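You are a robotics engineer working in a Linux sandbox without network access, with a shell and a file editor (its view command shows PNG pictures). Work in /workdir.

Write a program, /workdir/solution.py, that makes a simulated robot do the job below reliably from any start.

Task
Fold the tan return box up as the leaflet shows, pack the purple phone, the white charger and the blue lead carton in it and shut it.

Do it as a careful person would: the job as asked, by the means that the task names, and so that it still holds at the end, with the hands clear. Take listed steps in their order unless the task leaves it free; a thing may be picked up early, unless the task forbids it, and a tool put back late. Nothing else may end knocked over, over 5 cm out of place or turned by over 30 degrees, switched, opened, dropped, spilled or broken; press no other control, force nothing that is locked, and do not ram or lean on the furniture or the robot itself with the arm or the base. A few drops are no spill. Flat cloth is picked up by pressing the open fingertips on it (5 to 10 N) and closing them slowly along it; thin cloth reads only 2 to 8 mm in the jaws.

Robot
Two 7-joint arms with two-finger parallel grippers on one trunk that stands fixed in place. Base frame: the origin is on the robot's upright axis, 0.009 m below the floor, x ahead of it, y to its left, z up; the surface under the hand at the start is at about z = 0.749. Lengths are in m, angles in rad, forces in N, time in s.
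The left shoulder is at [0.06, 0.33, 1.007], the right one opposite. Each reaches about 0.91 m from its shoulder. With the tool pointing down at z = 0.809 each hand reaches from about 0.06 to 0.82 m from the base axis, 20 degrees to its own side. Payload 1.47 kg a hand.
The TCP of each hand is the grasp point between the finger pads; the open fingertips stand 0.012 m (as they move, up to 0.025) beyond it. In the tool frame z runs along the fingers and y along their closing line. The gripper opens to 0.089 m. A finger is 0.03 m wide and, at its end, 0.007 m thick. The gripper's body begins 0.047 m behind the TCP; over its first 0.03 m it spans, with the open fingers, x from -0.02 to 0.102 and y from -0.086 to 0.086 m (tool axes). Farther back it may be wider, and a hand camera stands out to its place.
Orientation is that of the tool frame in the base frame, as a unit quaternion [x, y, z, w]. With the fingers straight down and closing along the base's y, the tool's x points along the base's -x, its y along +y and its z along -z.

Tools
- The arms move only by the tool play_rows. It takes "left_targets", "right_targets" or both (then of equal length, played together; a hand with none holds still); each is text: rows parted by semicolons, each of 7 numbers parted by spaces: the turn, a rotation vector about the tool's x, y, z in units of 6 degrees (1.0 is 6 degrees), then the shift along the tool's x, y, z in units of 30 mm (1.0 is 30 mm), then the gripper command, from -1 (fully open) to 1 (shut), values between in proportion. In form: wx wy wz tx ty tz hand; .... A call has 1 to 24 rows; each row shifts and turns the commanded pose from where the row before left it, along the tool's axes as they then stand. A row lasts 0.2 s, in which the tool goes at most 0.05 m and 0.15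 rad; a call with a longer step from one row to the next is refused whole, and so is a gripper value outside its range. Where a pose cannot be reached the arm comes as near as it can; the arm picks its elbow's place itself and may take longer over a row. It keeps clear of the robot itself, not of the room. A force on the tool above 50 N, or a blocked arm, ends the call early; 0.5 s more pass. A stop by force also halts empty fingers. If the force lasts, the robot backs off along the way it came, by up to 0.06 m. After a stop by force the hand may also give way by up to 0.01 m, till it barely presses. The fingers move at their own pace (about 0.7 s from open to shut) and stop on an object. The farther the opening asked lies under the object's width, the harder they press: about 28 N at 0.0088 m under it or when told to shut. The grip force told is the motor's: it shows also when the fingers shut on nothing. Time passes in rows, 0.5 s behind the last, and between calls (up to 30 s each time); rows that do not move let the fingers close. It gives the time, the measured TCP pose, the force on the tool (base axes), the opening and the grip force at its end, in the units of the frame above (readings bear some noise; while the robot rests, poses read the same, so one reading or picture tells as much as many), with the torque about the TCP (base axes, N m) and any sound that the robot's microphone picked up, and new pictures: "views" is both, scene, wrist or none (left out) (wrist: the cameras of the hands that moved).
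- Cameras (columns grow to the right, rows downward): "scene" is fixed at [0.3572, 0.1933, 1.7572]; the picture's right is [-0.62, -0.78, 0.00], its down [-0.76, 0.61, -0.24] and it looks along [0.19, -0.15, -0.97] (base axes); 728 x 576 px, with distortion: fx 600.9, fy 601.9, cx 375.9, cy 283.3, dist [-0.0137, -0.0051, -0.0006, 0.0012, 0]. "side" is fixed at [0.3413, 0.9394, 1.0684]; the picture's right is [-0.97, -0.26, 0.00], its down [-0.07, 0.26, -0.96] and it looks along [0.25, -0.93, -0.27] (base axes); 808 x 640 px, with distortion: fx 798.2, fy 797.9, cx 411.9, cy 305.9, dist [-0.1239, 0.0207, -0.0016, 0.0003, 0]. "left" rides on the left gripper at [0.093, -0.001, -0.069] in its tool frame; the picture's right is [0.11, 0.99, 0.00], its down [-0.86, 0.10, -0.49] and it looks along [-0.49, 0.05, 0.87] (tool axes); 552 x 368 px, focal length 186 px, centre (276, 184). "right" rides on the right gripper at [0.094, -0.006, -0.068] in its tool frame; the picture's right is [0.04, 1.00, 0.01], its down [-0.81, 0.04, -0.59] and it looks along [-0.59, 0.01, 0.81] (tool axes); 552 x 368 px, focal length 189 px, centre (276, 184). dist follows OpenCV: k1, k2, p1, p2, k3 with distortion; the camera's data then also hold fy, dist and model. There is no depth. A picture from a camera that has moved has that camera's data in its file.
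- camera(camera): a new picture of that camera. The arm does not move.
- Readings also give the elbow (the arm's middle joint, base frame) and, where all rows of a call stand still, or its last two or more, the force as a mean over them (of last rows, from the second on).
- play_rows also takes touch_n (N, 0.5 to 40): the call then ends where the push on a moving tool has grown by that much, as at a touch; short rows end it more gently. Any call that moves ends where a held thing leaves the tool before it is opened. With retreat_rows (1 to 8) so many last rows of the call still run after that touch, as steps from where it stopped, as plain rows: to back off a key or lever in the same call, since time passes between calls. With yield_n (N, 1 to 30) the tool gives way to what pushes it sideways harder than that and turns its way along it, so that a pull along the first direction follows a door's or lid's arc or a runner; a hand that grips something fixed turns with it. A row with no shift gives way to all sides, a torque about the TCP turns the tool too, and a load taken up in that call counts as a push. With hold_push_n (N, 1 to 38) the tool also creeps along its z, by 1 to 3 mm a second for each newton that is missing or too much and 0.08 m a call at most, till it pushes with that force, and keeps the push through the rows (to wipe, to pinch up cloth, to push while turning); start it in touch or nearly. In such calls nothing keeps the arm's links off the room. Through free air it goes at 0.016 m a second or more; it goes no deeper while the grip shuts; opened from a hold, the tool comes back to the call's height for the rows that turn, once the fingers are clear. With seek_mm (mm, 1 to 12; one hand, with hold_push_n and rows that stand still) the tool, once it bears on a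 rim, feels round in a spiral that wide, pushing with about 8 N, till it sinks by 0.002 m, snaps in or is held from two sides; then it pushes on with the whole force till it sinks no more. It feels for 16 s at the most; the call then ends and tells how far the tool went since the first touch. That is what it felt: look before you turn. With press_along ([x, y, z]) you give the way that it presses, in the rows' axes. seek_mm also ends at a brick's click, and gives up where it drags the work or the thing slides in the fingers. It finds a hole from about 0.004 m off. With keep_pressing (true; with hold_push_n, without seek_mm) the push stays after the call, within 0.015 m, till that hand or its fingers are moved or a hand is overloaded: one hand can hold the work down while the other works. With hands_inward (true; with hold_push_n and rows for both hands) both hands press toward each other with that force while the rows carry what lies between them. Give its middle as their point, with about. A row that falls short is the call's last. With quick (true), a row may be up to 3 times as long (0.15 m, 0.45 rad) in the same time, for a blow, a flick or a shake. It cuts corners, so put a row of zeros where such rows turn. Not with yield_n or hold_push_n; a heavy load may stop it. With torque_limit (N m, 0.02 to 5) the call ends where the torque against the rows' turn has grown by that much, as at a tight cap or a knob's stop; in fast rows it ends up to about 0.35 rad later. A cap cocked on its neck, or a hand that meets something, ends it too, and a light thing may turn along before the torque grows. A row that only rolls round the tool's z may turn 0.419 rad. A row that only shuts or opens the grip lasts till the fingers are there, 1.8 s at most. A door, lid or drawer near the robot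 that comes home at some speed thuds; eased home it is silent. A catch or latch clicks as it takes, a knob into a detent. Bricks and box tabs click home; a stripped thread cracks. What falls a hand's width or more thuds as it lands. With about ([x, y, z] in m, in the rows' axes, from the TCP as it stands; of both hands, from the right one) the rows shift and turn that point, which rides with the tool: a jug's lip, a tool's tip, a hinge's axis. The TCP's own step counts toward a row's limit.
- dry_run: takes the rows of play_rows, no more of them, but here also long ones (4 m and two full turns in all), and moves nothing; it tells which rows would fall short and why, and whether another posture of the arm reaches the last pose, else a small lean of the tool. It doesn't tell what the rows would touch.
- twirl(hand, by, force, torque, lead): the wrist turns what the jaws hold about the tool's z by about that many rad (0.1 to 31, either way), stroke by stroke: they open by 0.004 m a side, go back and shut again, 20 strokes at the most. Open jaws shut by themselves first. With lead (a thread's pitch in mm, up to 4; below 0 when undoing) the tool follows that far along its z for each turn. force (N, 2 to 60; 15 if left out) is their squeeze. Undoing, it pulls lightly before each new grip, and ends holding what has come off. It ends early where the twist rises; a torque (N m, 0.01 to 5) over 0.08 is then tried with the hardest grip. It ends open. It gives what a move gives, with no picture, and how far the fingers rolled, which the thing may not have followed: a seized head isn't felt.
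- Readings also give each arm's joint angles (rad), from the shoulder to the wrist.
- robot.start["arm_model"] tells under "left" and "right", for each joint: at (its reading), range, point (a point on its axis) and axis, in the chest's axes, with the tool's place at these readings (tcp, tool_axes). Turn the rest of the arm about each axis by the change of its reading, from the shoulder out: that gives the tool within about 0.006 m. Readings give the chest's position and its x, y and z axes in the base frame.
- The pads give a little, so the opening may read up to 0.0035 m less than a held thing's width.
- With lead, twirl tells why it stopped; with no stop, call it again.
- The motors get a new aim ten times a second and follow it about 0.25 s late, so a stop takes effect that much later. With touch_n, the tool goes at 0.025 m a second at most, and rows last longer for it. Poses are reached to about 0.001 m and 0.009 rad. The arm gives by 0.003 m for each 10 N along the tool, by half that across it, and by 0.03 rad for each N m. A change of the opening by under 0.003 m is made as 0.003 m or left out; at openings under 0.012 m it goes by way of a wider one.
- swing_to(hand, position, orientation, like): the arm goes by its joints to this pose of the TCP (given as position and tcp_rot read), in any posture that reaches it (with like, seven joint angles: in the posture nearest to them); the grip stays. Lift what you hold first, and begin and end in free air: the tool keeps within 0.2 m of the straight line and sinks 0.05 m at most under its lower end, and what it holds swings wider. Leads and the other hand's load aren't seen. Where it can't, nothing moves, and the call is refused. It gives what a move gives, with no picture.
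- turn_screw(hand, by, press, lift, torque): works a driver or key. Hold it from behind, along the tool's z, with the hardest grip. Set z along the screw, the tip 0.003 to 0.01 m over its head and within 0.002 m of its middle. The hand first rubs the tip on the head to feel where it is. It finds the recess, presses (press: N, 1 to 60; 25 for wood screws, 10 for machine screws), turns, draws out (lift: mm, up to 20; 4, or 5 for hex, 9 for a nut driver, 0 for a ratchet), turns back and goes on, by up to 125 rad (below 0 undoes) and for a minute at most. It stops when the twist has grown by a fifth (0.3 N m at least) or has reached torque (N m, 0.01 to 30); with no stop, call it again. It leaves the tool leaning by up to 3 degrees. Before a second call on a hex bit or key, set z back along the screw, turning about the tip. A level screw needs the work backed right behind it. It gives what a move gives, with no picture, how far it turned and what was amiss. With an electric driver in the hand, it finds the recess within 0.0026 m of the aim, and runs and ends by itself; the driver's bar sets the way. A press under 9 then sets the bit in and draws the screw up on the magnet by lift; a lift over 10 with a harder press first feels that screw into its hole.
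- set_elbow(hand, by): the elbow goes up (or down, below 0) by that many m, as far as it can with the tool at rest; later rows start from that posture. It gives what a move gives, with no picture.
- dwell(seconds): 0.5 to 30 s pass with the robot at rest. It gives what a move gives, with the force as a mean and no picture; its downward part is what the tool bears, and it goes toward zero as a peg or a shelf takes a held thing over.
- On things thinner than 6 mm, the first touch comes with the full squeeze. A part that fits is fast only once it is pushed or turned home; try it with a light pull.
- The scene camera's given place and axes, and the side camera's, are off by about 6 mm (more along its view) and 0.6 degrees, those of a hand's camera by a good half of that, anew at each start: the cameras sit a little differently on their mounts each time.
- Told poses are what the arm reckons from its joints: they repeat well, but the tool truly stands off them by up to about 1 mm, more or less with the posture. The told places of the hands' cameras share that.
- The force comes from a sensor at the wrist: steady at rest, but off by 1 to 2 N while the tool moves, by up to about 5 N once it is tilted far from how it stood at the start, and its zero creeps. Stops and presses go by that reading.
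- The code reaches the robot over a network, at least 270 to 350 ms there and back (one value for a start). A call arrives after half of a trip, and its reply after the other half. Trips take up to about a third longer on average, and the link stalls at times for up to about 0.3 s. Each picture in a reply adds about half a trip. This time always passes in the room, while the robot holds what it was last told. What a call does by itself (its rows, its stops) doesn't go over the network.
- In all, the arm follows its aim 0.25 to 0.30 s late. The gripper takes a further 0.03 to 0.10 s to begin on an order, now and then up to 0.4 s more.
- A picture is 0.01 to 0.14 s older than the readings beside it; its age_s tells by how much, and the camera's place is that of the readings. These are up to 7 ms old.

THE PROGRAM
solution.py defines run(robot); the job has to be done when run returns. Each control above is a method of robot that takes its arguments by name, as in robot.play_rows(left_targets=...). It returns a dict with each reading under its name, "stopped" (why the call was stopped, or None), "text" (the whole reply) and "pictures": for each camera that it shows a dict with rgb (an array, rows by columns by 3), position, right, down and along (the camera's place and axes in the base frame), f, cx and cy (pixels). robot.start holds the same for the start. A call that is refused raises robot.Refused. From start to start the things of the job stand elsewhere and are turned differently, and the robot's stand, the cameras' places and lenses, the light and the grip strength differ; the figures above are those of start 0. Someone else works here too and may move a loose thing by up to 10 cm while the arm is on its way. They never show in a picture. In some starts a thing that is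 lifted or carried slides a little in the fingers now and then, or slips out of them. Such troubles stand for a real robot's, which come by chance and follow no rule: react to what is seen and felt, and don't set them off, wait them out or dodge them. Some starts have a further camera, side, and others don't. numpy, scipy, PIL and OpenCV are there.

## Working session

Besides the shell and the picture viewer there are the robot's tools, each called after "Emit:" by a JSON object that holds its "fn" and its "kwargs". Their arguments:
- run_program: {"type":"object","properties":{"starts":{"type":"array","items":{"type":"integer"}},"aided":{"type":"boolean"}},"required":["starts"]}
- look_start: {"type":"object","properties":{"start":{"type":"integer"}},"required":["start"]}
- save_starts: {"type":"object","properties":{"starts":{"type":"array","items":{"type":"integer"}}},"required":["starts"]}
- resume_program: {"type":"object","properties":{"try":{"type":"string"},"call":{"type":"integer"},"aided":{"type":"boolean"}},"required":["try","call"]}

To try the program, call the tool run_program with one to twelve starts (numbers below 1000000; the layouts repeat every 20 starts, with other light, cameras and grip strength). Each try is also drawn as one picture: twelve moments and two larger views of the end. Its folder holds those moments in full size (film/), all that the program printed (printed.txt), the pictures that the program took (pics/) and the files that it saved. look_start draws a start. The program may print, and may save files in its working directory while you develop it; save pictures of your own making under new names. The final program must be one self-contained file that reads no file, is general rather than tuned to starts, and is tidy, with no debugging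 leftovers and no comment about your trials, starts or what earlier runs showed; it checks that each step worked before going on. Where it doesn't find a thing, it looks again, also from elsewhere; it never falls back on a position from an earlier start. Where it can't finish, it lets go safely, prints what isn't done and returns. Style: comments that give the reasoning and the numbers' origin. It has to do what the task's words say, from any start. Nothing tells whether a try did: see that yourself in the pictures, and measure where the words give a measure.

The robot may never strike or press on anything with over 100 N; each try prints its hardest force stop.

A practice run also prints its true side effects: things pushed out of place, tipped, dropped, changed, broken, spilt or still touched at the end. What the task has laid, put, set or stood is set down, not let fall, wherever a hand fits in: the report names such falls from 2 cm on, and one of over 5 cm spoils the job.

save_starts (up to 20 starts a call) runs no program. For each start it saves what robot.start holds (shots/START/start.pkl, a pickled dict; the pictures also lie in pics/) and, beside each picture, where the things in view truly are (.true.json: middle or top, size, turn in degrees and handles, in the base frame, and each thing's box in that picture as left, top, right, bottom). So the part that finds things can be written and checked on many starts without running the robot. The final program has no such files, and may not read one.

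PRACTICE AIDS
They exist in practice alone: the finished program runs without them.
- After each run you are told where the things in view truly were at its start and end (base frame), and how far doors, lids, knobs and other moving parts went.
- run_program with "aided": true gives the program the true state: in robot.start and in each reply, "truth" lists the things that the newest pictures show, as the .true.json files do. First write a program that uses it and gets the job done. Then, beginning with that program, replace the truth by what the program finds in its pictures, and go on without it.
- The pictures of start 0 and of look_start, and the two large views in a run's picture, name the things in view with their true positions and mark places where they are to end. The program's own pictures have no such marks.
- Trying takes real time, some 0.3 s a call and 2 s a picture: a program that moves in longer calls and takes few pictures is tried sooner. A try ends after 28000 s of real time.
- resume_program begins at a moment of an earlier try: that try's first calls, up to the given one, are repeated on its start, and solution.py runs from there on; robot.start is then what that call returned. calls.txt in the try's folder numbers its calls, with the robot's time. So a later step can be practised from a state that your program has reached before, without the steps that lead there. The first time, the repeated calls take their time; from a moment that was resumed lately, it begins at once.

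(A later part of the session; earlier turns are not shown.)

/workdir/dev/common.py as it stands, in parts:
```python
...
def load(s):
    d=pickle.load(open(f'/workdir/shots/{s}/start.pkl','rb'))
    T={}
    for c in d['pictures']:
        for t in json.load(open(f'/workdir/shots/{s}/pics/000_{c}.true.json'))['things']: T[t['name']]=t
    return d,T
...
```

```bash
cd /workdir && sed -n 291,520p src/5_fold.py; cat src/9_dev.py src/e1.py
```

```text
        corner = (0, -PAD * np.sign(axes[:, 1] @ crease.outward), 0)

        def way(angle, force=0, off=0, up=0, step=10):
            point = crease.point(angle, 6) if angle > 90 else crease.point(angle) - 6 * Z
            return Way(point + off * crease.outward + up * Z, axes, 0, corner, step, force * crease.onward(angle))

        arms.move(hand, *[way(start, off=8, up=40, step=40)] * 2, way(start, off=8, step=14), way(start), way(90, 3),
                  *[way(angle, force) for angle, force in stages])
        arms.wait(2)
        arms.move(hand, *[way(angle) for angle in np.arange(stages[-1][0] - 8, 90, -16)], way(86), way(86, off=6),
                  way(86, off=6, up=40, step=20))
        self.angles[crease.name] = 88
        # A side that is bent far over presses its ears backward on the flat walls.
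        for name, (parent, *_) in PANELS.items():
            if parent == crease.name:
                self.angles.setdefault(name, -37)

    def ear(self, hand, side, end):
        """Sweep an ear of a standing side inward with shut fingers, far enough to stay at 90."""
        su, sv = SIDES[side], 1 if end == 'back' else -1
        axes = self.arms.leaning(hand, 90 * sv, vec(su * 150, sv * 118, 40))

        def way(angle, off=0, up=0, step=10):
            along, outer = vec(-su * sin(angle), sv * cos(angle), 0), vec(su * cos(angle), sv * sin(angle), 0)
            # The fingers' corner keeps 33 from the crease; nearer, it would bend the side instead.
            to_middle = vec(su * PAD * np.clip((90 - angle) / 20, -1, 1), sv * 14, 0)
            return Way(vec(su * 97, sv * 70.8, 28 + up) + 33 * along + (CARD / 2 + off) * outer + to_middle,
                       axes, at=(0, 0, -10), step=step)

        self.arms.move(hand, *[way(0, 46, 48, 40)] * 2, way(0, 46, 0, 20))
        self.arms.move(hand, way(0, step=16), *[way(angle, step=12) for angle in np.linspace(19, 155, 8)])
        self.arms.wait(2.5)
        self.arms.move(hand, way(120), way(90, 3), way(90, 3, 48, 20))
        self.angles.update({f'{side} {end} ear': 90, side + ' side': 79})

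    # ------------------------------------------------------------ the leaflet's steps

    def stand(self, crease, first, stages, least):
        """Bend a panel so that it stays upright, from wherever an earlier attempt has left it."""
        self.doubt(crease.name)
        if self.angles.get(crease.name, 0) < 40:
            self.bend(crease, 90, first)
        self.overbend(LEFT, crease, 90, min(self.angles[crease.name], 80), stages)
        self.hover(LEFT, 0, max(crease.pivot[1], 60), 90)
        self.look()
        self.check(least, crease.name)

    def fold_side(self, side):
        self.hold(RIGHT, -45)
        self.stand(Crease(side + ' side', 30, 38), 120, ((110, 5), (138, 8), (161, 15)), 82)

    def fold_ears(self, end):
        hand, names = (LEFT if end == 'back' else RIGHT), [f'{side} {end} ear' for side in SIDES]
        above = (0, 60, 90) if hand == LEFT else (0, -65, -90)
        self.doubt(*names, angles=(-38, 0, 30, 90))
        self.hold(*((RIGHT, -45) if hand == LEFT else (LEFT, 50)))
        self.hover(hand, *above)
        for side, name in zip(SIDES, names):
            if self.angles[name] < 70:
                self.ear(hand, side, end)
        self.hover(hand, *above)
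        self.look()
        self.check(70, *names)

    def right_sides(self):
        """Folding the ears pulls the sides outward a little; a short hold rights them."""
        self.doubt('right side', 'left side')
        self.hold(LEFT, 50)
        for side in reversed(SIDES):
            self.overbend(RIGHT, Crease(side + ' side', -45, 38), -90, 75, ((93, 4),))
        self.hover(RIGHT, 0, -60, -90)
        self.look()
        self.check(81, 'right side', 'left side')

    def raise_front(self):
        """Hook the front's free edge, bring the wall up and crease it over the ears."""
        arms = self.arms

        def pad(point, step=10, push=(0, 0, 0)):
            return Way(point, tool(0, 4, -90), 44, (0, 22, 0), step, push)

        self.hover(RIGHT, 0, -135, 0, 44)
        self.look()
        hook = [pad((0, -161, 6), 30), pad((0, -161, 0), 3, -2 * Z), pad((0, -155, 0), 3, -2 * Z),
                *[pad((0, LOST_WAY - 155, 0), 3, (0, 8, -2))] * 4]
        # On the flat card only the pad's tip bears on the cut edge.  It holds by friction
        # as long as it pushes along the card, within some 30 degrees.  This bends
        # the wall's top, whose set then keeps the edge 10 off the table for a deep hold.
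        ways = []
        for creases in ((1, 0, 0), (3, 2, 2), (5, 5, 5), (3, 11, 9), (0, 28, 11), (0, 38, 11), (0, 44, 11), (0, 50, 11)):
            point, onward = front_point(*creases, 36.3 - LOST_WAY)
            ways.append(pad(point, push=3.5 * onward + 12 * np.cross(onward, X)))
        arms.move(RIGHT, *hook, *ways, *ways[-1:] * 12, pad(front_point(0, 40, 8, 36.3)[0]),
                  pad(front_point(0, 25, 3, 42)[0]), pad((0, -161, 15)))
        ways = hook + [pad(front_point(wall, 19, 6, 36.3)[0] + LOST_WAY * Y - 10 * Z, push=force * Y)
                       for wall, force in ((4, 7), (11, 6), (19, 6), (29, 5), (42, 3), (56, 1))]
        for *creases, force in ((70, 19, 6, 2.5), (82, 19, 6, 2.5), (91, 22, 9, 6), (91, 38, 10, 6), (91, 55, 10, 6)):
            point, onward = front_point(*creases, 24)
            ways.append(pad(point, push=force * onward))
        arms.move(RIGHT, *ways)
        arms.wait(2)
        loaded = arms.force(RIGHT)
        back = [front_point(*creases, 24, off)[0]
                for *creases, off in ((88, 45, 5, 0), (75, 38, 3, 0), (60, 33, 0, 0), (48, 28, 0, 4))]
        arms.move(RIGHT, *map(pad, back), pad(back[-1] + (0, -5, 30), 30))
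        if norm(loaded - arms.force(RIGHT)) < 2:
            raise Trouble("the front wall didn't come up")
        self.angles.update(FRONT['raised'])

    def roll_front(self):
        """Roll the inner wall over the ears with shut fingers, till its tabs meet the bottom."""
        arms = self.arms

        def way(wall, top, inner, out=30, force=0, lean=0, off=0, up=0, step=10):
            # Once the inner wall points downward, the fingertips' other edge bears on it.
            past = wall + top + inner > 180 + lean
            point, onward = front_point(wall, top, inner, out - 2 * PAD * past, off)
            return Way(point + up * Z, tool(0, lean, -90), 0, (0, PAD if past else -PAD, 0), step,
                       force * onward - 2 * past * Z)

        arms.move(RIGHT, *[way(48, 28, 0, off=10, up=22)] * 3, way(48, 28, 0, off=10), way(48, 28, 0),
                  way(65, 35, 4, force=2), way(80, 42, 6, force=3), way(91, 50, 8, force=5), way(91, 70, 10, 33, 6))
        arms.move(RIGHT, *[way(91, top, inner, out, 7.5, lean, step=4) for top, inner, out, lean in
                           ((92, 12, 37, 0), (97, 30, 38, 0), (97, 48, 39, 0), (96, 62, 39, -6))])
        arms.wait(2)
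        arms.move(RIGHT, *[Way((0, v, z), tool(0), step=step) for v, z, step in
                           ((-40, 25, 20), (-36, 40, 10), (-45, 65, 10), (-80, 80, 12), (-110, 80, 15))])
        self.angles.update(FRONT['rolled'])

    def lock_front(self):
        """Straddle the rolled front, squeeze it together and press its tabs home."""
        arms = self.arms

        def pad(point, lean, gap, step=10, push=(0, 0, 0), squeeze=0):
            return Way(point, tool(0, lean, -90), gap, (0, gap / 2, 0), step, push, squeeze)

        wall = Crease('front wall', -74.1, 38.1)
        # The outer pad stands the wall up; the leant hand keeps the other finger over the roll.
        arms.move(RIGHT, pad((0, -120, 70), 38, 0, 20), *[pad((0, -125, 60), 38, 60, 20)] * 2,
                  pad(wall.point(40, 4) - 4 * wall.onward(40), 38, 60, 15),
                  *[pad(wall.point(angle, 6), 38, 60, push=3 * wall.onward(angle)) for angle in (55, 72, 89)])
        arms.move(RIGHT, *[pad(wall.point(89, 6), 38, gap, push=4 * Y) for gap in (52, 44, 38, 34, 34)],
                  pad(wall.point(89, 6), 0, 34, push=(0, 4, -4)))
        arms.move(RIGHT, *[pad((0, -77, z), 0, 34, 3, -8 * Z) for z in (22, 4, 4)], pad((0, -76, 5), 0, 34))
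        for opening, gap in ((26, 31), (18, 23), (12, 17), (0, 10)):
            arms.move(RIGHT, *[pad((0, -75.5, 5), 0, gap, squeeze=gap - opening)] * 2)
        squeezed = arms.gap(RIGHT)
        arms.set_grip(RIGHT, 24)
        arms.move(RIGHT, Way((0, -70, 58), tool(0), 24, step=20))
        if squeezed > 13:
            raise Trouble("the front wall doesn't close up")
        arms.move(RIGHT, *[Way((0, -68, 55), tool(0))] * 2, Way((0, -68, 43), tool(0), step=5),
                  *[Way((0, -68, 41), tool(0), step=4, push=-22 * Z)] * 3)
        arms.move(RIGHT, Way((0, -68, 43), tool(0), step=4), Way((0, -68, 100), tool(0)))
        self.angles.update(FRONT['locked'])

    def fold_front(self):
        self.doubts = [list(FRONT.values())]
        self.hold(LEFT, 50)
        if self.angles.get('front wall', 0) < 36:
            self.raise_front()
            self.look()
            self.check(36, 'front wall')
        if self.angles['wall top'] + self.angles['inner wall'] < 60:
            self.roll_front()
            self.look()
        self.lock_front()
        self.look()
        self.check(78, 'front wall')

    def bring_nearer(self):
        """The front no longer lies on the table, so the lid may come nearer the right hand."""
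        self.place = self.packing_place
        self.slide()

    def fold_wing(self, side):
        self.hold(RIGHT, 146, lean=42)
        self.stand(Crease(side + ' wing', 213, 29.5), 108, ((138, 6), (165, 10)), 90)

    def fold_flap(self):
        """The flap is left springy: it presses on the front wall, and that holds the lid shut."""
        self.hold(RIGHT, 146, lean=42)
        self.doubt('flap')
        if self.angles.get('flap', 0) < 35:
            self.arms.move(LEFT, self.arms.here(LEFT, max(280 - self.arms.tip(LEFT)[1], 0) * Y))
            self.hover(LEFT, 0, 280, 0, 44)
            self.bend(Crease('flap', 249.9, 29.7), 0, 108)
            self.look()
        self.check(35, 'flap')

    def raise_back(self):
        """Stand the back wall up by the flap.  The hand pulls, so that the lid's own
        crease stays straight; then it bends the flap again and leaves the lid half open."""
        arms = self.arms

        def way(slope, lean=0, gap=0, off=(0, 0, 0), pull=0, step=25):
            along = vec(0, cos(slope), sin(slope))
            return Way(vec(0, 74.1, CARD / 2) + 175.8 * along + off, tool(0, lean, -90), gap, (0, 0, 7), step,
                       pull * along)

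        self.doubts = [[{'back wall': wall, 'lid': lid} for wall, lid in
                        ((0, 0), (15, 0), (30, 0), (43, 0), (55, 0), (15, 25), (30, 25), (50, 25), (50, 50),
                         (70, 70), (88, 92))]]
        if self.angles.get('back wall', 0) > 30:
            return
        self.hold(RIGHT, -15, lean=24, force=22)
        self.hover(LEFT, 0, 240, 0, 44)
        self.look()
        arms.move(LEFT, way(0, gap=44, off=(0, 6, 45)), way(0, gap=44, off=(0, 6, 0), step=15),
                  *[way(0, gap=gap) for gap in (30, 18, 8)])
        arms.set_grip(LEFT, 0)
        if arms.gap(LEFT) < 1:
            raise Trouble("the fingers missed the flap")
        arms.move(LEFT, *[way(slope, pull=4) for slope in (0, 20, 35, 50, 65, 80, 90, 96)])
        arms.wait(2)
        arms.move(LEFT, *[way(slope, lean) for slope, lean in ((85, 0), (70, 0), (55, 10), (42, 25), (32, 42))])
        arms.wait(2)
        arms.move(LEFT, way(40, 25), way(48, 12))
        arms.wait(1.5)
        arms.set_grip(LEFT, 30)
        arms.move(LEFT, arms.here(LEFT, 45 * Z, step=25), Way((0, 260, 200), tool(0), 30))
        self.angles.update({'back wall': 43, 'flap': 50})
        self.look()
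        self.check(30, 'back wall')



# ======================================================== dev
import pickle, sys, time, io
np.set_printoptions(precision=1,suppress=True,linewidth=200)
class Spy:
    def __init__(s,robot):
        s.r=robot; s.Refused=robot.Refused; s.T={}; s.k=0; s.n=BASE; s.pics=[]; s.f=open('trace.txt','w'); s.start=dict(robot.start); s.take(robot.start); s.job=None
    def take(s,o):
        s.k+=1
        for t in o.get('truth',[]) or []: s.T[t['name'].replace('tan return box ','').replace('tan return ','').replace('lid wing','wing').replace('lid flap','flap')]=dict(t,k=s.k)
    def where(s):
        f=sys._getframe(); o=[]
        while f:
            if f.f_code.co_name not in('where','call','play','move','move_both','run','w','line','<lambda>','set_grip','view','<listcomp>','attempt','logged','work') and f.f_code.co_filename==Spy.where.__code__.co_filename: o.append(f.f_code.co_name)
            f=f.f_back
        return '<'.join(o[:3])
    def __getattr__(s,name):
        def w(**kw):
            o=getattr(s.r,name)(**kw); s.n+=1; s.take(o); j=s.job
            if j is None: return o
            if name=='camera':
                c=kw['camera']; p=dict(o['pictures'][c]); p['rgb']=cv2.imencode('.png',p['rgb'])[1]; a=j.arms
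                pickle.dump(dict(n=s.n,cam=c,pic=p,T=dict(s.T),k=s.k,where=s.where(),frame=(*a.frame.origin,a.frame.yaw),angles=dict(j.angles),doubts=j.doubts,mounts=j.mounts,cast=j.casts[c],poses={h:(*a.pose(h),a.gap(h)) for h in HANDS},board=j.board),open('views.pkl','ab'))
            else: j.arms.reading=o; s.line(name,o,kw)
            return o
        return w
    def line(s,name,o,kw):
        a=s.job.arms; ab=lambda n:''.join(w[0] for w in n.split()).upper() if n!='lid' else 'LID'; f=lambda v:','.join('%.1f'%x for x in v)
        extra=[l for l in o['text'].split('\n') if not re.match(r'(time_s|left_|right_|chest|(left|right) joints allow|stops so far)',l)]
        b=s.T.get('box')
        print(f'[{s.n}] {o["time_s"]:.0f}s {s.where()}',*[f'{h[0].upper() if h+"_targets" in kw else h[0]}:{f(a.tip(h))} F{f(a.force(h))} g{a.gap(h):.1f}/{a.grip_force(h):.0f}' for h in HANDS],'|',
          ' '.join(f'{ab(n)}={t["now"]:.0f}' for n,t in sorted(s.T.items()) if 'now' in t and t['k']==s.k and abs(t['now']-s.__dict__.setdefault('last',{}).get(n,0))>1.5),'| box '+f(a.frame.from_base(vec(*b['centre'])*1000)[:2])+' %.0f'%(b['yaw']-a.frame.yaw) if b and b['k']==s.k else '',*[e[:150] for e in extra],file=s.f,flush=True)
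        for n,t in s.T.items():
            if 'now' in t and t['k']==s.k and abs(t['now']-s.last.get(n,0))>1.5: s.last[n]=t['now']
        pickle.dump((s.n,{k:v for k,v in o.items() if k not in('pictures','text')}),open('log.pkl','ab'))
def true_frame(T,z,k=None):
    b=T['box']; P=[(0,0)]; Q=[b['centre'][:2]]
    for n,q in (('back wall',(0,74.1)),('front wall',(0,-74.1)),('left side',(-94,0)),('right side',(94,0)),('lid',(0,112.1)),('flap',(0,249.9))):
        if n in T and T[n]['k']>=b['k']-1 and abs(T[n]['pivot'][2]-b['centre'][2])<.002: P.append(q); Q.append(T[n]['pivot'][:2])
    P=np.array(P)@[1,1j]; Q=np.array(Q)@[1000,1000j]; y=b['yaw']
    if len(P)>1: y+=np.clip(wrap(np.degrees(np.angle(((Q-Q.mean())*np.conj(P-P.mean())).sum()))-y),-.5,.5)
    c=Q.mean()-P.mean()*np.exp(1j*np.radians(y)); return Frame(c.real,c.imag,z,y)
class Pk(pickle.Pickler):
    def persistent_id(s,o): return o.__name__ if o is Frame or o is Thing or o is Way or o is Grasp or o is Prism else None
class Un(pickle.Unpickler):
    def persistent_load(s,n): return globals()[n]
def pack_state(j):
    b=io.BytesIO(); Pk(b).dump(({k:v for k,v in j.__dict__.items() if k not in('robot','arms')},{k:v for k,v in j.arms.__dict__.items() if k not in('robot','reading')})); return b.getvalue()
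def dev_job(robot,cls):
    spy=Spy(robot)
    if STATE:
        d,a=Un(io.BytesIO(STATE)).load(); spy.start=dict(spy.dwell(seconds=.5),pictures={},arm_model=None); j=cls(spy)
        j.__dict__.update(d); j.arms.__dict__.update(a)
    else: j=cls(spy)
    if STATE and j.edge is None: j.edge=j.place.moved(-110)
    spy.job=j; return spy,j
def mark(spy,j,name):
    pickle.dump((name,spy.n,pack_state(j)),open('states.pkl','ab')); print('=====',name,file=spy.f)
AB=lambda n:''.join(w[0] for w in n.split()).upper() if n!='lid' else 'LID'
class Watched(Packer):
    def look(s,*a,**k):
        try: super().look(*a,**k)
        finally:
            T=s.robot.T; f=s.arms.frame; t=true_frame(T,f.origin[2]) if 'box' in T else f
            print('   look',*(['err',t.from_base(f.origin)[:2],'%.2f'%(f.yaw-t.yaw)] if 'box' in T else [f.origin,'%.1f'%f.yaw]),*['%s=%.0f(%s)'%(AB(n),s.angles.get(n,0),T.get(n,{}).get('now','')) for c in s.doubts for n in c[0]],file=s.robot.f,flush=True)
    def find(s,name):
        t,o=super().find(name); T=[x for n,x in s.robot.T.items() if name in n]
        print('   found',name,s.arms.frame.from_base(t.middle),'yaw %.0f tilt %.0f'%(azimuth(t.axes[:,0])-s.arms.frame.yaw,np.degrees(np.arccos(t.axes[2,2]))),t.size,*[f"err{t.middle-1000*vec(*x['centre'])} {sorted(round(1000*q) for q in x['size'])}" for x in T],file=s.robot.f,flush=True); return t,o
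    def plan_grasp(s,*a):
        t0=time.process_time(); g=super().plan_grasp(*a); c,l=s.arms.split(RIGHT,g.axes)
        print('   grasp',g.point,'cam %.0f'%c,l[:2],'w %.1f gap %.1f'%(g.width,g.gap),g.shift,'%.1fs'%(time.process_time()-t0),file=s.robot.f,flush=True); return g
    def attempt(s,words,step):
        global FROM
        if FROM and FROM not in words: return True
        FROM=None; mark(s.robot,s,words)
        if UPTO and UPTO in words: raise SystemExit
        def logged():
            try: step()
            except Trouble as t:
                print('!!!!! TROUBLE',t,file=s.robot.f,flush=True); print('  at call',s.robot.n); raise
        return super().attempt(words,logged)
UPTO=None
def run(robot):
    spy,j=dev_job(robot,Watched)
    try: j.work()
    except SystemExit: pass
    print('time',j.arms.reading['time_s'],'calls',spy.n)
_att=Packer.attempt
def att(self,words,step):
    for k in range(3):
        try:
            if k: self.recover()
            step(); return True
        except Trouble as t: print(f'Trying to {words}: {t}.')
    return False
Packer.attempt=att
```

```bash
cd /workdir && cat src/6_pack.py; ./s 68
```

```text
# ---------------------------------------------------------------- packing and shutting

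CARRY_HEIGHT = 48   # of a carried thing's underside: just over the 41 mm walls, so that a slip is a short fall

# Where and how the fingertips take a thing, its width between them and their gap before they
# close; the hand's axes once it lies along the box, and the fingertips' place from its underside.
Grasp = namedtuple('Grasp', 'thing point axes width gap packing shift')


def spot_for(thing):
    """The phone lies along the front wall, the charger and the carton side by side along the back
    wall, with room for the fingers.  What stands on edge is set down before its spot."""
    length, width, _ = thing.scale * vec(*SIZES[thing.name])
    spot = {'phone': vec(0, width / 2 - 52, 0), 'charger': vec(46, 52 - width / 2, 0),
            'carton': vec(length / 2 - 74, 61 - width / 2, 0)}[thing.name]
    return spot - (thing.up != 2) * (thing.height + thing.width) / 2 * Y


class Packer(Folder):
    """Packs the folded box, shuts it, and sees the whole job through."""

    def __init__(self, robot):
        super().__init__(robot)
        self.last_seen, self.picks = {}, dict.fromkeys(SIZES, 0)
        self.bumps = []
        self.carried = None

    def grounds(self):
        floor = rectangle(188, 146)
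        return [self.board, self.arms.frame.to_base(np.r_[floor, floor + 40 * Z])]

    def fixtures(self):
        """The table, the board and the box."""
        frame = self.arms.frame
        return [Prism(rectangle(3000, 3000)[:, :2], 50, np.eye(3), frame.origin - 50 * Z),
                Prism(self.board[:, :2], BOARD_HEIGHT, np.eye(3), frame.origin * Z),
                *box_prisms(frame, self.angles).values()]

    def grounded(self, thing):
        """Pictures tell heights only to some mm, so what nearly lies flat on the ground is put there."""
        drop = min(prism.depth(thing.middle + 9 * Z, -Z) for prism in self.fixtures()) - 9 - thing.height / 2
        if abs(drop) > 6 or thing.axes[2, 2] < cos(5):
            return thing
        return Thing(thing.name, thing.up, thing.middle - drop * Z, turn(azimuth(thing.axes[:, 0]) * Z), thing.scale)

    def find(self, name):
        """Look for a thing where it was last, over the board, on the way to the box and
        in the box.  Gives the thing and the others that are seen with it."""
        frame = self.arms.frame
        self.board[:, 2] = frame.origin[2] + BOARD_HEIGHT
        spots = list(np.linspace(self.board.mean(0), frame.origin, 3))
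        if name in self.last_seen:
            spots.insert(0, self.last_seen[name])
        centred = False
        while spots:
            spot, views = spots.pop(0), []
            for camera in (80, -10, -100):
                self.hover(RIGHT, *frame.from_base(spot)[:2], camera, OPEN, 125)
                views.append(self.view(RIGHT))
            x, y, _ = self.edge.from_base(spot)
            points = self.edge.to_base(plane(np.arange(max(x - 200, 0), x + 200, 4), np.arange(y - 220, y + 220, 4)))
            points[..., 2] = frame.origin[2] + 18
            things = {key: thing for key in SIZES if (thing := find_thing(views, key, self.grounds(), points))}
            self.last_seen.update({key: thing.middle for key, thing in things.items()})
            if name in things:
                if centred or norm((things[name].middle - spot)[:2]) < 50:
                    return self.grounded(things.pop(name)), things.values()
                centred = True
                spots.insert(0, things[name].middle)
        raise Trouble(f"the {name} wasn't found")

    def plan_grasp(self, thing, others):
        """Of the grasps that the hand can reach and that fit between the things round
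        about, the one that is squarest, most central and deepest."""
        arms, frame = self.arms, self.arms.frame
        obstacles = self.fixtures() + [other.prism() for other in others] + self.bumps
        self.bumps = []
        lying, spot = frame.axes.T @ thing.axes, spot_for(thing)
        top = frame.from_base(thing.middle) + thing.height / 2 * lying[:, 2]
        wanted = np.clip(thing.height - 5, 12, 15)
        # Far off, the wrist has to lean.  A pitch keeps the pads flat on the thing, so it costs less than a roll.
        options = vec(*itertools.product((0, 90), (0, 180), range(-16, 17, 4), (0, 4, 8, 14, 22, 32), (1, -1),
                                         (0, .15, -.15, .3, -.3), (0, 12)))
        costs, best = abs(options) @ (.4, 0, 2.5, 1, 0, 80, 1), (np.inf, None)
        for k in np.argsort(costs):
            if costs[k] > best[0]:
                break
            quarter, flip, roll, pitch, pitch_sign, off_centre, tighter = options[k]
            length, width = thing.size[:2][::-1 if quarter else 1]
            square, pitched, gap = lying @ tool(quarter + flip), turn(pitch_sign * pitch * Y), width + 20 - tighter
            axes = square @ turn(roll * X) @ pitched
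            camera, lean = arms.split(RIGHT, axes)
            if gap > 86 or abs(camera - 5) > 130 or norm(lean) > 40:
                continue
            entry = top + off_centre * length * square[:, 0]
            eyes = frame.to_base(entry + (underside(width, gap) - 80 * Z) @ axes.T)
            free = min(prism.depth(eyes, frame.axes @ axes[:, 2]).min() for prism in obstacles) - 80
            slant = width / 2 * sin(abs(roll))
            depth = min(wanted + slant, free + 1)
            cost = costs[k] + .02 * abs(camera) + 4 * (wanted + slant - depth)
            if depth - slant > 4 and cost < best[0]:
                packing = tool(-quarter) @ pitched
                shift = thing.height * Z + off_centre * length * heading(-quarter) + depth * packing[:, 2]
                way = Way(entry + depth * axes[:, 2], axes, width)
                if arms.slack(RIGHT, [way, Way(spot + shift + CARRY_HEIGHT * Z, packing, width)]) > 6:
                    best = cost, Grasp(thing, way.point, axes, width, gap, packing, shift)
        if not best[1]:
            raise Trouble(f"the fingers can't get at the {thing.name}")
        return best[1]

    def holds(self, width):
        return abs(self.arms.gap(RIGHT) - width) < max(4, .15 * width) and self.arms.grip_force(RIGHT) > 3

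    def pick(self, grasp):
        arms, thing = self.arms, grasp.thing

        def astride(back, step=30, gap=grasp.gap):
            return Way(grasp.point - back * grasp.axes[:, 2], grasp.axes, grasp.width, step=step, squeeze=grasp.width - gap)

        arms.move(RIGHT, astride(75, gap=OPEN))
        arms.settle(RIGHT)
        view = self.view(RIGHT)
        extents = patch_extents(view, thing_mask(view, thing.name, self.grounds()), thing)
        if extents is None or np.median(abs(thing.misfit(view, extents))) > 5:
            raise Trouble(f"the {thing.name} isn't where it was")
        arms.move(RIGHT, *[astride(60)] * 3)
        if arms.move(RIGHT, astride(0, 5), touch_n=5) and norm(arms.tip(RIGHT) - grasp.point) > 7:
            tips = [arms.frame.to_base(arms.tip(RIGHT, side * (grasp.gap + PAD) / 2 * Y)) for side in (1, -1)]
            self.bumps = [Prism(rectangle(24, 24)[:, :2], 50, np.eye(3), tip - 50 * Z) for tip in tips]
            raise Trouble(f'a finger met something beside the {thing.name}')
        # The carton is soft and gets about 10 N; the others get the full grip.
        arms.set_grip(RIGHT, grasp.width - 2 if thing.name == 'carton' else max(grasp.width - 11, 0))
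        for _ in range(2):
            if arms.grip_force(RIGHT) < 6:
                arms.set_grip(RIGHT, arms.opening[RIGHT] - 3.1)
        if not self.holds(grasp.width):
            raise Trouble(f'the fingers missed the {thing.name}')
        self.carried = grasp._replace(width=arms.gap(RIGHT))
        lift = max(CARRY_HEIGHT - arms.frame.from_base(thing.corners())[:, 2].min(), 10)
        arms.move(RIGHT, arms.here(RIGHT, lift * (Z - grasp.axes[:, 2] * (1, 1, 0)), step=15), carrying=True)

    def lower(self, spot):
        """Carry the thing over a spot, lower it till it bears, and give the height of its underside."""
        arms, grasp = self.arms, self.carried

        def way(z, step):
            return Way(spot + grasp.shift + z * Z, grasp.packing, grasp.width, step=step,
                       squeeze=grasp.width - arms.opening[RIGHT])

        arms.move(RIGHT, way(CARRY_HEIGHT, 30), carrying=True)
        self.look()
        if self.holds(grasp.width):
            arms.move(RIGHT, way(CARRY_HEIGHT, 5), way(8, 5), way(-4, 2), touch_n=3.5, carrying=True)
        if not self.holds(grasp.width):
            raise Trouble(f'the {grasp.thing.name} slipped out')
        return arms.tip(RIGHT)[2] - grasp.shift[2]

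    def lay_over(self, thing, spot):
        """Lay a thing that stands on edge flat: the front finger tips it, and its upper
        edge rides down on the pad of the other."""
        foot = spot + (0, thing.width / 2, CARD)

        def pad(angle, depth, play):
            gap = thing.width + play
            return Way(foot + thing.height * vec(0, cos(angle), sin(angle)) - depth * Z,
                       tool(0, min(90 - angle, 6), 90), gap, (0, -gap / 2, 0), 5)

        self.arms.move(RIGHT, *[pad(*stage) for stage in ((90, 14, 8), (80, 13, 10), (68, 12, 12), (55, 11, 14),
                                                          (42, 10, 16), (30, 8, 18), (20, 7, 20), (12, 5, 22))])
        self.arms.move(RIGHT, self.arms.here(RIGHT, 9 * Y, step=3))

    def put(self):
        arms, grasp = self.arms, self.carried
        spot = spot_for(grasp.thing)
        if self.lower(spot) > 20 and self.lower(spot := spot * .8) > 20:
            raise Trouble(f"the {grasp.thing.name} doesn't go down into the box")
        self.carried, self.last_seen[grasp.thing.name] = None, arms.frame.to_base(spot)
        arms.set_grip(RIGHT, grasp.width + 7)
        if grasp.thing.up != 2:
            self.lay_over(grasp.thing, spot)
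        arms.move(RIGHT, arms.here(RIGHT, 50 * Z, step=15))

    def lies_well(self, thing):
        """Flat, under the lid's height, and clear of where the wings and the flap go in.
        A thing that isn't at its own spot is moved there, unless that has failed twice."""
        corners = self.arms.frame.from_base(thing.corners())
        at_spot = (abs(corners - spot_for(thing)) - thing.size / 2)[:, :2].max() < 10
        return (((corners > (-89, -63, -9)) & (corners < (89, 75, 38))).all()
                and (at_spot or self.picks[thing.name] > 2))

    def pack(self, name):
        self.let_go()
        self.arms.move(LEFT, Way((0, 330, 200), tool(0), OPEN))
        for _ in range(4):
            if not self.carried:
                thing, others = self.find(name)
                if norm(thing.middle - self.arms.frame.origin) < 170:
                    self.look()
                if self.lies_well(thing):
                    return
                self.picks[name] += 1
                self.pick(self.plan_grasp(thing, others))
            self.put()
        raise Trouble(f"the {name} doesn't lie well in the box")

    def shut(self):
        """The left hand brings the lid over and backs the box; the right hand tucks the flap in."""
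        arms, gap = self.arms, 80

        def push_lid(wall, slope, out, lean, up_finger=0, off=(0, 0, 0), step=15):
            return Way(lid_point(wall, slope, out) + off, tool(0, lean, 90), gap, (0, gap / 2 + PAD, -up_finger), step)

        def straddle(slope, back=0, force=0, gap=gap, step=5):
            """One fingertip on the lid, the other halfway up behind the back wall."""
            behind = vec(0, 75.5 + back, 20)
            point = min((lid_point(90, slope, out) for out in np.arange(40, 100, .2)),
                        key=lambda p: abs(norm(p - behind) - gap))
            return Way(point, tool(0, np.degrees(np.arcsin((point[2] - 20) / gap)), 90), gap, (0, gap / 2, 0), step,
                       -force * Z)

        def poke(v, z, force=0, lean=3, step=5):
            return Way((0, v, z), tool(-90, lean, -90), 0, (-HALF_FINGER, 0, 0), step, force * Y)

        self.hold(RIGHT, -71, lean=30, z=41, camera=-90, force=18)
        arms.move(LEFT, Way((0, 330, 190), tool(0), gap), push_lid(25, 25, 138, 20, 7, (0, 20, 110), 40),
                  push_lid(25, 25, 138, 35, 7, (0, 20, 0), 30), push_lid(25, 25, 138, 35, 7))
        arms.move(LEFT, push_lid(40, 40, 138, 35, 7), push_lid(55, 55, 138, 35, 7), push_lid(70, 74, 125, 35),
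                  push_lid(88, 98, 115, 35))
        arms.move(LEFT, push_lid(90, 115, 100, 30), push_lid(90, 130, 88, 25), push_lid(90, 142, 81, 22))
        self.holding = None
        arms.move(RIGHT, *[arms.here(RIGHT, up * Z, step=6, relaxed=True) for up in (0, 10)],
                  poke(-110, 58, lean=30, step=30))
        arms.move(LEFT, push_lid(90, 152, 76, 28), straddle(162, back=3))
        # The free box creeps forward under the lid's push; set it back against the finger behind it.
        arms.move(RIGHT, poke(-95, 30, lean=25, step=20), poke(-72.5, 30, 3, 25))
        arms.frame = arms.frame.moved(v=3)
        arms.move(RIGHT, poke(-100, 32, lean=25, step=20), poke(-100, 60, step=20), poke(-85, 60), poke(-76.4, 50.6, 4))
        arms.move(RIGHT, poke(-67.5, 45.8, 4), poke(-62, 44.4, 4))
        for slope, v in ((168, -62.5), (172, -64), (175, -65)):
            arms.move_both({LEFT: [straddle(slope, force=8, step=2)], RIGHT: [poke(v, 43, 3)]})
        arms.move(RIGHT, poke(-75, 44), poke(-100, 50, step=15), poke(-100, 70, step=20), poke(-45, 70, step=30))
        arms.move(RIGHT, poke(-45, 50), poke(-45, 41, step=2), poke(-45, 39, step=2))
        arms.move(LEFT, straddle(170, back=8, gap=88))
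        arms.move(LEFT, arms.here(LEFT, (0, 20, 80)), self.aside(LEFT))
        arms.wait(5)
        arms.move(RIGHT, poke(-45, 80))
        arms.wait(5)
        # Left to itself, the lid has to stay level with the front wall's top, which is 41 high.
        touched = arms.move(RIGHT, poke(-45, 36, step=3), touch_n=2.5)
        height = arms.tip(RIGHT, -HALF_FINGER * X)[2]
        arms.move(RIGHT, poke(-45, 60), poke(-130, 120, step=30))
        self.angles.update({'back wall': 88, 'lid': 92, 'flap': 90})
        self.look()
        if not touched or height > 46 or self.angles['back wall'] + self.angles['lid'] < 165:
            raise Trouble("the lid doesn't stay shut")

    # ------------------------------------------------------------ the whole job

    def withdraw(self):
        """Let go of the card and lift both hands clear; a carried thing stays in the hand."""
        arms, self.holding = self.arms, None
        if self.carried and not self.holds(self.carried.width):
            self.last_seen[self.carried.thing.name], self.carried = arms.pose(RIGHT)[0], None
        hands = [LEFT] if self.carried else HANDS
        arms.move_both({hand: [arms.here(hand, opening=arms.gap(hand) + 10 * (1 < arms.gap(hand) < 75),
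                                         step=6, relaxed=True)] * 3 for hand in hands})
        arms.move_both({hand: [arms.here(hand, max(130 - arms.tip(hand)[2], 0) * (Z - .15 * X), step=20)]
                        for hand in hands})
        if self.place:
            arms.move_both({hand: [self.aside(hand)] for hand in hands})

    def recover(self):
        """Get the hands clear, find the box again, and bring it back if it has left its place."""
        arms = self.arms
        self.withdraw()
        if self.place:
            try:
                self.look()
            except Trouble:
                arms.frame = search_box([self.view(c) for c in (*HANDS, 'scene')], arms.frame, self.angles, 150)
                self.look(reach=20)
            if norm(arms.frame.to_base(rectangle(188, 400)) - self.place.to_base(rectangle(188, 400))).max() > 40:
                if not self.packed and not self.carried:
                    self.slide()

    def attempt(self, words, step):
        for attempt in range(5):
            try:
                if attempt:
                    self.recover()
                step()
                return True
            except Trouble as trouble:
                print(f'Trying to {words}: {trouble}.')
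        return False

    def work(self):
        steps = {'find the box': self.survey, 'slide the box within reach': self.slide,
                 'measure the table and the cameras': self.calibrate,
                 **{f'fold the {side} side up': partial(self.fold_side, side) for side in SIDES},
                 **{f'fold the {end} ears in': partial(self.fold_ears, end) for end in ('back', 'front')},
                 'right the sides': self.right_sides, 'fold and lock the front': self.fold_front,
                 'bring the box nearer': self.bring_nearer,
                 **{f"fold the lid's {side} wing": partial(self.fold_wing, side) for side in SIDES},
                 "fold the lid's flap": self.fold_flap, 'raise the back wall': self.raise_back,
                 **{f'pack the {name}': partial(self.pack, name) for name in SIZES}, 'shut the box': self.shut}
        for index, (words, step) in enumerate(steps.items()):
            if not self.attempt(words, step):
                self.withdraw()
                print('Not done:', '; '.join(list(steps)[index:]) + '.')
                return
        print('The box is folded, packed and shut.')


def run(robot):
    Packer(robot).work()
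068_start11 275s err2.8 pinch 7 10 | RS88 LS88 
   !!92 the right back ear stands at only 0 degrees
   
   !!109 the right back ear stands at only -14 degrees
   
   !!126 the right back ear stands at only 0 degrees
   RBE1,LBE91
068_start15 876s err3.6 pinch 12 | 
   !!58 left hand out of reach, approached as far as the arm can: row 2 (row 2: the
   RS88 LS88 RBE91,LBE89 RFE89,LFE89 RS88,LS88 clickclick FW90,WT90,IW89 RW98 LW94 F58 BW42,LID1,F51 
   !!299 the fingers can't get at the phone
   BW86,LID92,F87,RW98,LW94
068_start2 37s err0 pinch | 
   !!17 the box isn't seen where it was
  
068_start7 38s err0 pinch | 
   !!17 the box isn't seen where it was
  
```

```bash
cd /workdir && ./t 68.2 1 30; echo; ./t 68.7 1 30; cat runs/068_start2/printed.txt | tail -5; cat dev/vw.py dev/t4.py
```

```text
[1] survey L:527.3,8.7,1019.0 F0.1,0.0,-0.1 g88.9/0 R:409.3,-350.6,1047.3 F-0.1,0.1,0.0 g88.9/0 |  | box 550.0,-43.0 -33
[5] survey L:-13.1,220.3,273.7 F-0.1,0.1,-0.1 g88.9/0 |  | box 10.0,2.0 -33
[6] swing |  | box 10.0,2.0 -33
[7] swing |  | box 10.0,2.0 -33
===== slide the box within reach
[10] slide L:-0.2,89.7,149.7 F-0.5,0.5,0.2 g80.2/0 R:-20.2,-241.3,200.1 F0.0,0.1,0.0 g30.0/0 |  | box -0.9,2.5 0
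   look err [-0.3 -2. ] -0.06
[12] feel L:-0.2,49.6,19.5 F-0.4,0.4,0.3 g80.2/0 |  | box 0.0,2.1 0
[13] feel L:0.5,49.7,4.4 F-0.3,0.1,0.9 g80.2/0 |  | box 1.4,1.8 0 stopped in row 7 (left hand): the force on the tool changed by as much as was asked; the commanded pose now lies on the row's line, as far along
[14] feel L:-0.1,49.9,4.1 F2.1,-0.1,6.7 g80.9/3 |  | box 0.9,2.6 0
[15] slide L:-159.7,113.3,2.3 F1.1,2.0,4.9 g80.9/1 |  | box -126.8,55.3 7
[16] slide L:-159.3,112.6,72.9 F-0.7,0.0,0.0 g80.2/0 |  | box -127.7,54.7 7
[17] slide L:0.1,90.9,150.7 F-0.1,0.6,0.1 g80.2/0 R:0.1,-330.4,198.5 F0.2,0.1,0.1 g30.0/0 |  | box 8.0,-14.5 -14
   look err [-11.6  11.7] 14.46
!!!!! TROUBLE the box isn't seen where it was
[19] withdraw L:0.5,91.6,150.1 F-0.3,0.5,0.1 g80.2/0 R:0.1,-330.5,199.3 F0.2,0.2,0.0 g39.9/0 |  | box 8.0,-14.5 -14
[20] withdraw L:0.5,91.6,150.1 F-0.3,0.5,0.2 g80.2/0 R:0.1,-330.5,199.3 F0.3,0.2,0.0 g39.9/0 |  | box 8.0,-14.5 -14
[21] withdraw L:-19.1,269.6,170.4 F0.1,0.7,0.3 g29.6/0 R:-19.9,-190.6,169.7 F-0.1,-0.0,-0.3 g30.0/0 |  | box 8.0,-14.5 -14
   look err [-11.5  11.7] 14.51
   look err [ 0.9 -1.1] -0.08

[1] survey L:461.6,-32.1,992.5 F0.0,0.0,0.0 g88.8/0 R:283.3,-440.2,1017.6 F0.0,-0.1,0.0 g88.8/0 |  | box 518.0,-188.0 -29
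[5] survey L:-54.3,220.2,246.8 F0.1,0.0,-0.4 g88.8/0 |  | box 3.0,-38.0 -29
[6] swing |  | box 3.0,-38.0 -29
[7] swing |  | box 3.0,-38.0 -29
===== slide the box within reach
[10] slide L:0.5,90.1,150.0 F0.0,0.1,-0.6 g80.0/0 R:-29.9,-173.9,199.2 F0.2,-0.1,0.0 g29.6/0 |  | box -0.6,-3.7 0
   look err [0.6 2.7] 0.04
[12] feel L:0.4,49.3,20.7 F0.1,0.2,0.1 g80.0/0 |  | box -0.7,-2.7 0
[13] feel L:0.2,49.7,2.1 F0.2,0.3,0.6 g80.0/0 |  | box -0.7,-2.7 0 stopped in row 9 (left hand): the force on the tool changed by as much as was asked; the commanded pose now lies on the row's line, as far alon
[14] feel L:-0.1,50.0,1.8 F2.3,-0.3,7.1 g80.9/3 |  | box -0.7,-2.7 0
[15] slide L:-145.9,189.4,3.2 F-0.6,-0.1,2.5 g80.0/0 |  | box -119.3,115.4 5
[16] slide L:-145.3,189.4,73.1 F0.0,0.0,-0.1 g80.0/0 |  | box -119.3,115.4 5
[17] slide L:-0.6,90.4,149.7 F0.5,-0.2,-0.5 g80.0/0 R:0.4,-329.8,200.3 F-0.1,0.1,0.0 g29.6/0 |  | box 2.1,-28.1 -12
   look err [-8.  27.2] 12.11
!!!!! TROUBLE the box isn't seen where it was
[19] withdraw L:-0.6,91.3,149.6 F0.5,0.1,-0.2 g80.0/0 R:0.3,-329.9,201.2 F-0.3,0.0,-0.1 g39.6/0 |  | box 2.1,-28.1 -12
[20] withdraw L:-0.6,91.3,149.5 F0.5,0.2,-0.2 g80.0/0 R:0.3,-329.9,201.2 F-0.4,0.1,-0.1 g39.6/0 |  | box 2.1,-28.1 -12
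[21] withdraw L:-19.9,270.3,169.5 F0.0,0.3,-0.4 g30.0/0 R:-20.3,-189.8,169.8 F-0.4,0.1,-0.1 g29.6/0 |  | box 2.1,-28.1 -12
   look err [1.3 2.6] 0.19
          ~~~~~~~~~~~~^^
  File "solution.py", line 1591, in recover
    if not self.packed and not self.carried:
           ^^^^^^^^^^^
AttributeError: 'Watched' object has no attribute 'packed'. Did you mean: 'pack'?
import pickle,glob,cv2,numpy as np
def views(run):
    d=sorted(glob.glob('/workdir/runs/*/'))[-1] if run=='-' else glob.glob('/workdir/runs/%03d_start%s/'%(int(str(run).split('.')[0]),(str(run).split('.')+['*'])[1]))[0]
    f=open(d+'views.pkl','rb'); out=[]
    while True:
        try: r=pickle.load(f)
        except EOFError: return out
        r['pic']['rgb']=cv2.imdecode(r['pic']['rgb'],1); out.append(r)
def sheet(ims,cols=3,name='/workdir/dev/a.png',sc=1):
    ims=[cv2.resize(np.ascontiguousarray(i),None,fx=sc,fy=sc,interpolation=cv2.INTER_CUBIC if sc>1 else cv2.INTER_AREA) for i in ims]
    h=max(i.shape[0] for i in ims); w=max(i.shape[1] for i in ims); cols=min(cols,len(ims))
    o=np.zeros((h*-(-len(ims)//cols),w*cols,3),np.uint8)
    for k,i in enumerate(ims): o[k//cols*h:k//cols*h+i.shape[0],k%cols*w:k%cols*w+i.shape[1]]=i if i.ndim==3 else i[...,None]
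    cv2.imwrite(name,o[...,::-1])
def lib():
    g={}; exec(''.join(open(f).read() for f in sorted(glob.glob('/workdir/src/[1-8]_*.py'))),g); return g
import sys,time; from vw import *
globals().update(lib()); np.set_printoptions(precision=1,suppress=True,linewidth=200)
src=open('/workdir/src/9_dev.py').read(); exec(src[src.index('def true_frame'):src.index('def pack_state')])
def mk(r):
    o=LEFT if r['cam']==RIGHT else RIGHT; p,A,_=r['poses'][o]
    return View(r['pic'],r['cast'],r['mounts'].get(r['cam'],np.zeros(6)),[Prism(rectangle(180,100)[:,:2]+(25,0),290,A,p-320*A[:,2])])
def pairs(run):
    R=views(run); return [(a,b) for a,b in zip(R,R[1:]) if a['where'].startswith('look') and a['cam']=='left' and b['cam']=='right']
def draw(r,v,f,ang):
    im=r['pic']['rgb'].copy(); im=cv2.resize(im,None,fx=1.5,fy=1.5); m=Match(v,f,ang,3); e=m.misfit(place_panels(f,ang))
    for p in box_prisms(f,ang).values():
        for q in v.project(p.contour(v.eye,4)[:,0]):
            if abs(q).max()<999: cv2.circle(im,tuple((q*1.5+.25).round().astype(int)),0,(0,0,255),-1)
    for q,x in zip(m.edge,e): cv2.circle(im,tuple((q*1.5+.25).round().astype(int)),1,(0,255,0) if abs(x)<1.5 else (255,0,0),-1)
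    return im
if __name__=='__main__':
  for a,b in pairs(52):
    V=[mk(a),mk(b)]; T=b['T']; fr=Frame(*b['frame']); t=true_frame(T,fr.origin[2]); true={n:x['now'] for n,x in T.items() if 'now' in x and abs(x['now'])>3}
    t0=time.time()
    if not a['mounts']: f=fit_box(V[:1],fr,{},free_z=True)
    else:
        ang=dict(true)
        for n in ('right side','left side'):
            ang=likeliest(V,fr,[ang|{n:x} for x in range(0,110,10)])
        f=fit_box(V,fr,ang,('right side','left side'))
    print(a['n'],a['where'],f and (t.from_base(f[0].origin)[:2],round(f[0].yaw-t.yaw,2),{n:(round(x),true.get(n,0)) for n,x in f[1].items() if 'side' in n}),'%.1fs'%(time.time()-t0))
  print(sorted(T))
```

```bash
cd /workdir && for d in runs/05[0-9]_* runs/068_start1*; do if grep -q 'slide the box' $d/trace.txt 2>/dev/null; then echo $d; awk '/===== slide/{on=1;next} /=====/{on=0} on' $d/trace.txt | grep -E ' slide ' | sed -E 's/ r:\S+ \S+ \S+//; s/ R:\S+ \S+ \S+//' | cut -c1-130; fi; done; python3 - <<'E'
import json,glob
for s in range(20):
    T={t['name']:t for f in glob.glob(f'/workdir/shots/{s}/**/*.true.json',recursive=True) for t in (lambda j: j if isinstance(j,list) else j.get('things',j))(json.load(open(f)))}
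    b=T['tan return box']; bd=[t for n,t in T.items() if 'board' in n or 'tray' in n or 'mat' in n]
    print(s,b['centre'],b['yaw'],[(t['name'],t.get('centre'),t.get('yaw')) for t in bd][:1])
E
```

```text
runs/053_start4
runs/068_start11
runs/068_start15
0 [0.558, 0.165, 0.751] 2.0 [('red job board', [0.564, -0.139, 0.762], -74.0)]
1 [0.641, 0.061, 0.735] -9.0 [('red job board', [0.61, -0.296, 0.747], 62.0)]
2 [0.55, -0.043, 0.736] -33.0 [('red job board', [0.446, -0.293, 0.749], 53.0)]
3 [0.493, 0.035, 0.751] -25.0 [('red job board', [0.579, -0.287, 0.763], 75.0)]
4 [0.631, 0.17, 0.735] 11.0 [('red job board', [0.719, -0.139, 0.745], 109.0)]
5 [0.626, 0.168, 0.746] -2.0 [('red job board', [0.707, -0.138, 0.758], 108.0)]
6 [0.503, 0.136, 0.735] 34.0 []
7 [0.518, -0.188, 0.743] -29.0 []
8 [0.51, 0.053, 0.732] 29.0 [('red job board', [0.41, -0.241, 0.743], 44.0)]
9 [0.559, 0.057, 0.748] 23.0 [('red job board', [0.683, -0.289, 0.759], 28.0)]
10 [0.518, 0.206, 0.751] 23.0 [('red job board', [0.562, -0.19, 0.763], 67.0)]
11 [0.473, 0.206, 0.745] 13.0 []
12 [0.647, 0.252, 0.737] 10.0 [('red job board', [0.674, -0.187, 0.749], -88.0)]
13 [0.521, 0.13, 0.732] 22.0 [('red job board', [0.504, -0.26, 0.745], -12.0)]
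14 [0.616, -0.061, 0.743] 27.0 [('red job board', [0.57, -0.365, 0.754], 112.0)]
15 [0.597, -0.111, 0.745] -1.0 [('red job board', [0.62, -0.413, 0.755], -118.0)]
16 [0.558, 0.252, 0.741] -7.0 [('red job board', [0.548, -0.152, 0.752], -144.0)]
17 [0.573, 0.078, 0.732] 9.0 []
18 [0.558, 0.144, 0.734] 57.0 [('red job board', [0.577, -0.179, 0.745], 59.0)]
19 [0.678, 0.039, 0.746] 40.0 [('red job board', [0.68, -0.244, 0.757], 107.0)]
```

```bash
cd /workdir && for d in runs/05[0-9]_* runs/06[0-3]* runs/068_start1*; do if grep -q 's slide' $d/trace.txt 2>/dev/null; then echo $d; grep -E '^\[[0-9]+\] [0-9]+s slide' $d/trace.txt | sed -E 's/ r:\S+ \S+ \S+//; s/ R:\S+ \S+ \S+//' | cut -c1-130; fi; done
```

```text
runs/052_start4
[10] 17s slide L:-0.3,90.2,149.8 F-0.1,0.2,0.7 g80.1/0 |  | box -1.5,-2.4 0
[16] 28s slide L:-47.0,44.2,71.4 F-0.0,-0.1,0.1 g78.8/0 |  | box -43.5,-3.9 -1
[17] 30s slide L:-1.2,90.0,148.6 F0.3,-0.1,-0.2 g78.8/0 |  | box 3.1,2.5 0
runs/053_start4
[10] 17s slide<att L:0.3,90.0,149.7 F0.1,0.1,0.2 g80.1/0 |  | box -1.4,-2.3 0
[15] 28s slide<att L:-48.2,42.9,71.2 F-0.2,0.4,0.1 g78.8/0 |  | box -45.4,-6.8 -1
[16] 30s slide<att L:-0.7,90.5,149.1 F-0.2,-0.1,0.4 g79.1/0 |  | box 2.1,1.6 0
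runs/063_start4
[150] 328s slide<bring_nearer<att L:0.1,40.0,149.3 F-0.2,0.0,0.4 g59.8/0 |  | box -1.4,-0.3 1
[156] 340s slide<bring_nearer<att L:-2.5,-90.9,71.7 F-0.3,0.2,0.6 g58.8/0 |  | box -2.8,-72.9 -1
[157] 342s slide<bring_nearer<att L:-0.1,39.7,149.6 F-0.3,0.2,0.4 g58.8/0 |  | box -0.1,18.0 -0
[163] 353s slide<bring_nearer<att L:-0.5,-16.1,71.9 F0.0,0.1,0.8 g58.8/0 |  | box -0.6,-11.3 1
[164] 355s slide<bring_nearer<att L:-0.8,41.2,148.5 F-0.4,0.5,0.2 g58.8/0 |  | box -1.1,6.0 -0
runs/068_start11
[10] 18s slide<att L:-0.1,90.5,149.8 F-0.0,0.3,0.1 g80.1/0 |  | box -2.2,-3.1 1
[15] 29s slide<att L:-54.9,-69.0,73.5 F-0.0,0.4,0.2 g80.1/0 |  | box -48.5,-95.4 2
[16] 30s slide<att L:0.4,90.6,150.7 F-0.0,0.3,0.2 g80.1/0 |  | box 5.7,24.1 0
[21] 41s slide<att L:-8.3,23.4,72.4 F0.0,0.6,-0.4 g79.6/0 |  | box -8.6,-22.1 1
[22] 42s slide<att L:0.2,90.8,149.4 F-0.1,0.5,0.0 g79.6/0 |  | box -1.1,5.2 0
runs/068_start15
[10] 17s slide<att L:-0.3,90.0,150.6 F0.3,0.1,0.0 g80.0/0 |  | box -3.8,-6.4 1
[15] 28s slide<att L:-20.4,198.9,10.4 F0.2,0.0,-0.1 g80.8/0 |  | box -28.1,116.3 -5 stopped in row 16 (left hand): the held thing 
[16] 30s slide<att L:-19.4,198.3,72.9 F0.2,0.0,0.1 g80.8/0 |  | box -28.1,116.3 -5
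[17] 32s slide<att L:-0.1,90.7,150.0 F0.2,0.1,0.0 g80.4/0 |  | box 2.1,-32.8 2
[22] 42s slide<att L:-3.7,77.4,39.9 F0.1,0.1,0.0 g79.6/0 |  | box -8.1,14.1 -1 stopped in row 17 (left hand): the held thing left 
[23] 44s slide<att L:-2.7,78.0,72.7 F0.2,0.0,-0.3 g79.6/0 |  | box -8.1,14.1 -1
[24] 45s slide<att L:-0.2,89.7,149.1 F0.3,0.0,-0.1 g79.6/0 |  | box -4.0,-13.5 1
[169] 378s slide<bring_nearer<att L:0.3,39.7,149.8 F0.4,-0.5,0.0 g60.0/0 |  | box 0.4,-0.3 0
[175] 390s slide<bring_nearer<att L:6.4,-22.2,71.7 F0.6,-0.3,-0.8 g59.2/0 |  | box 7.7,-16.6 -1
[176] 392s slide<bring_nearer<att L:-0.7,40.9,149.5 F0.3,-0.2,0.0 g59.2/0 |  | box 0.3,6.7 1
```

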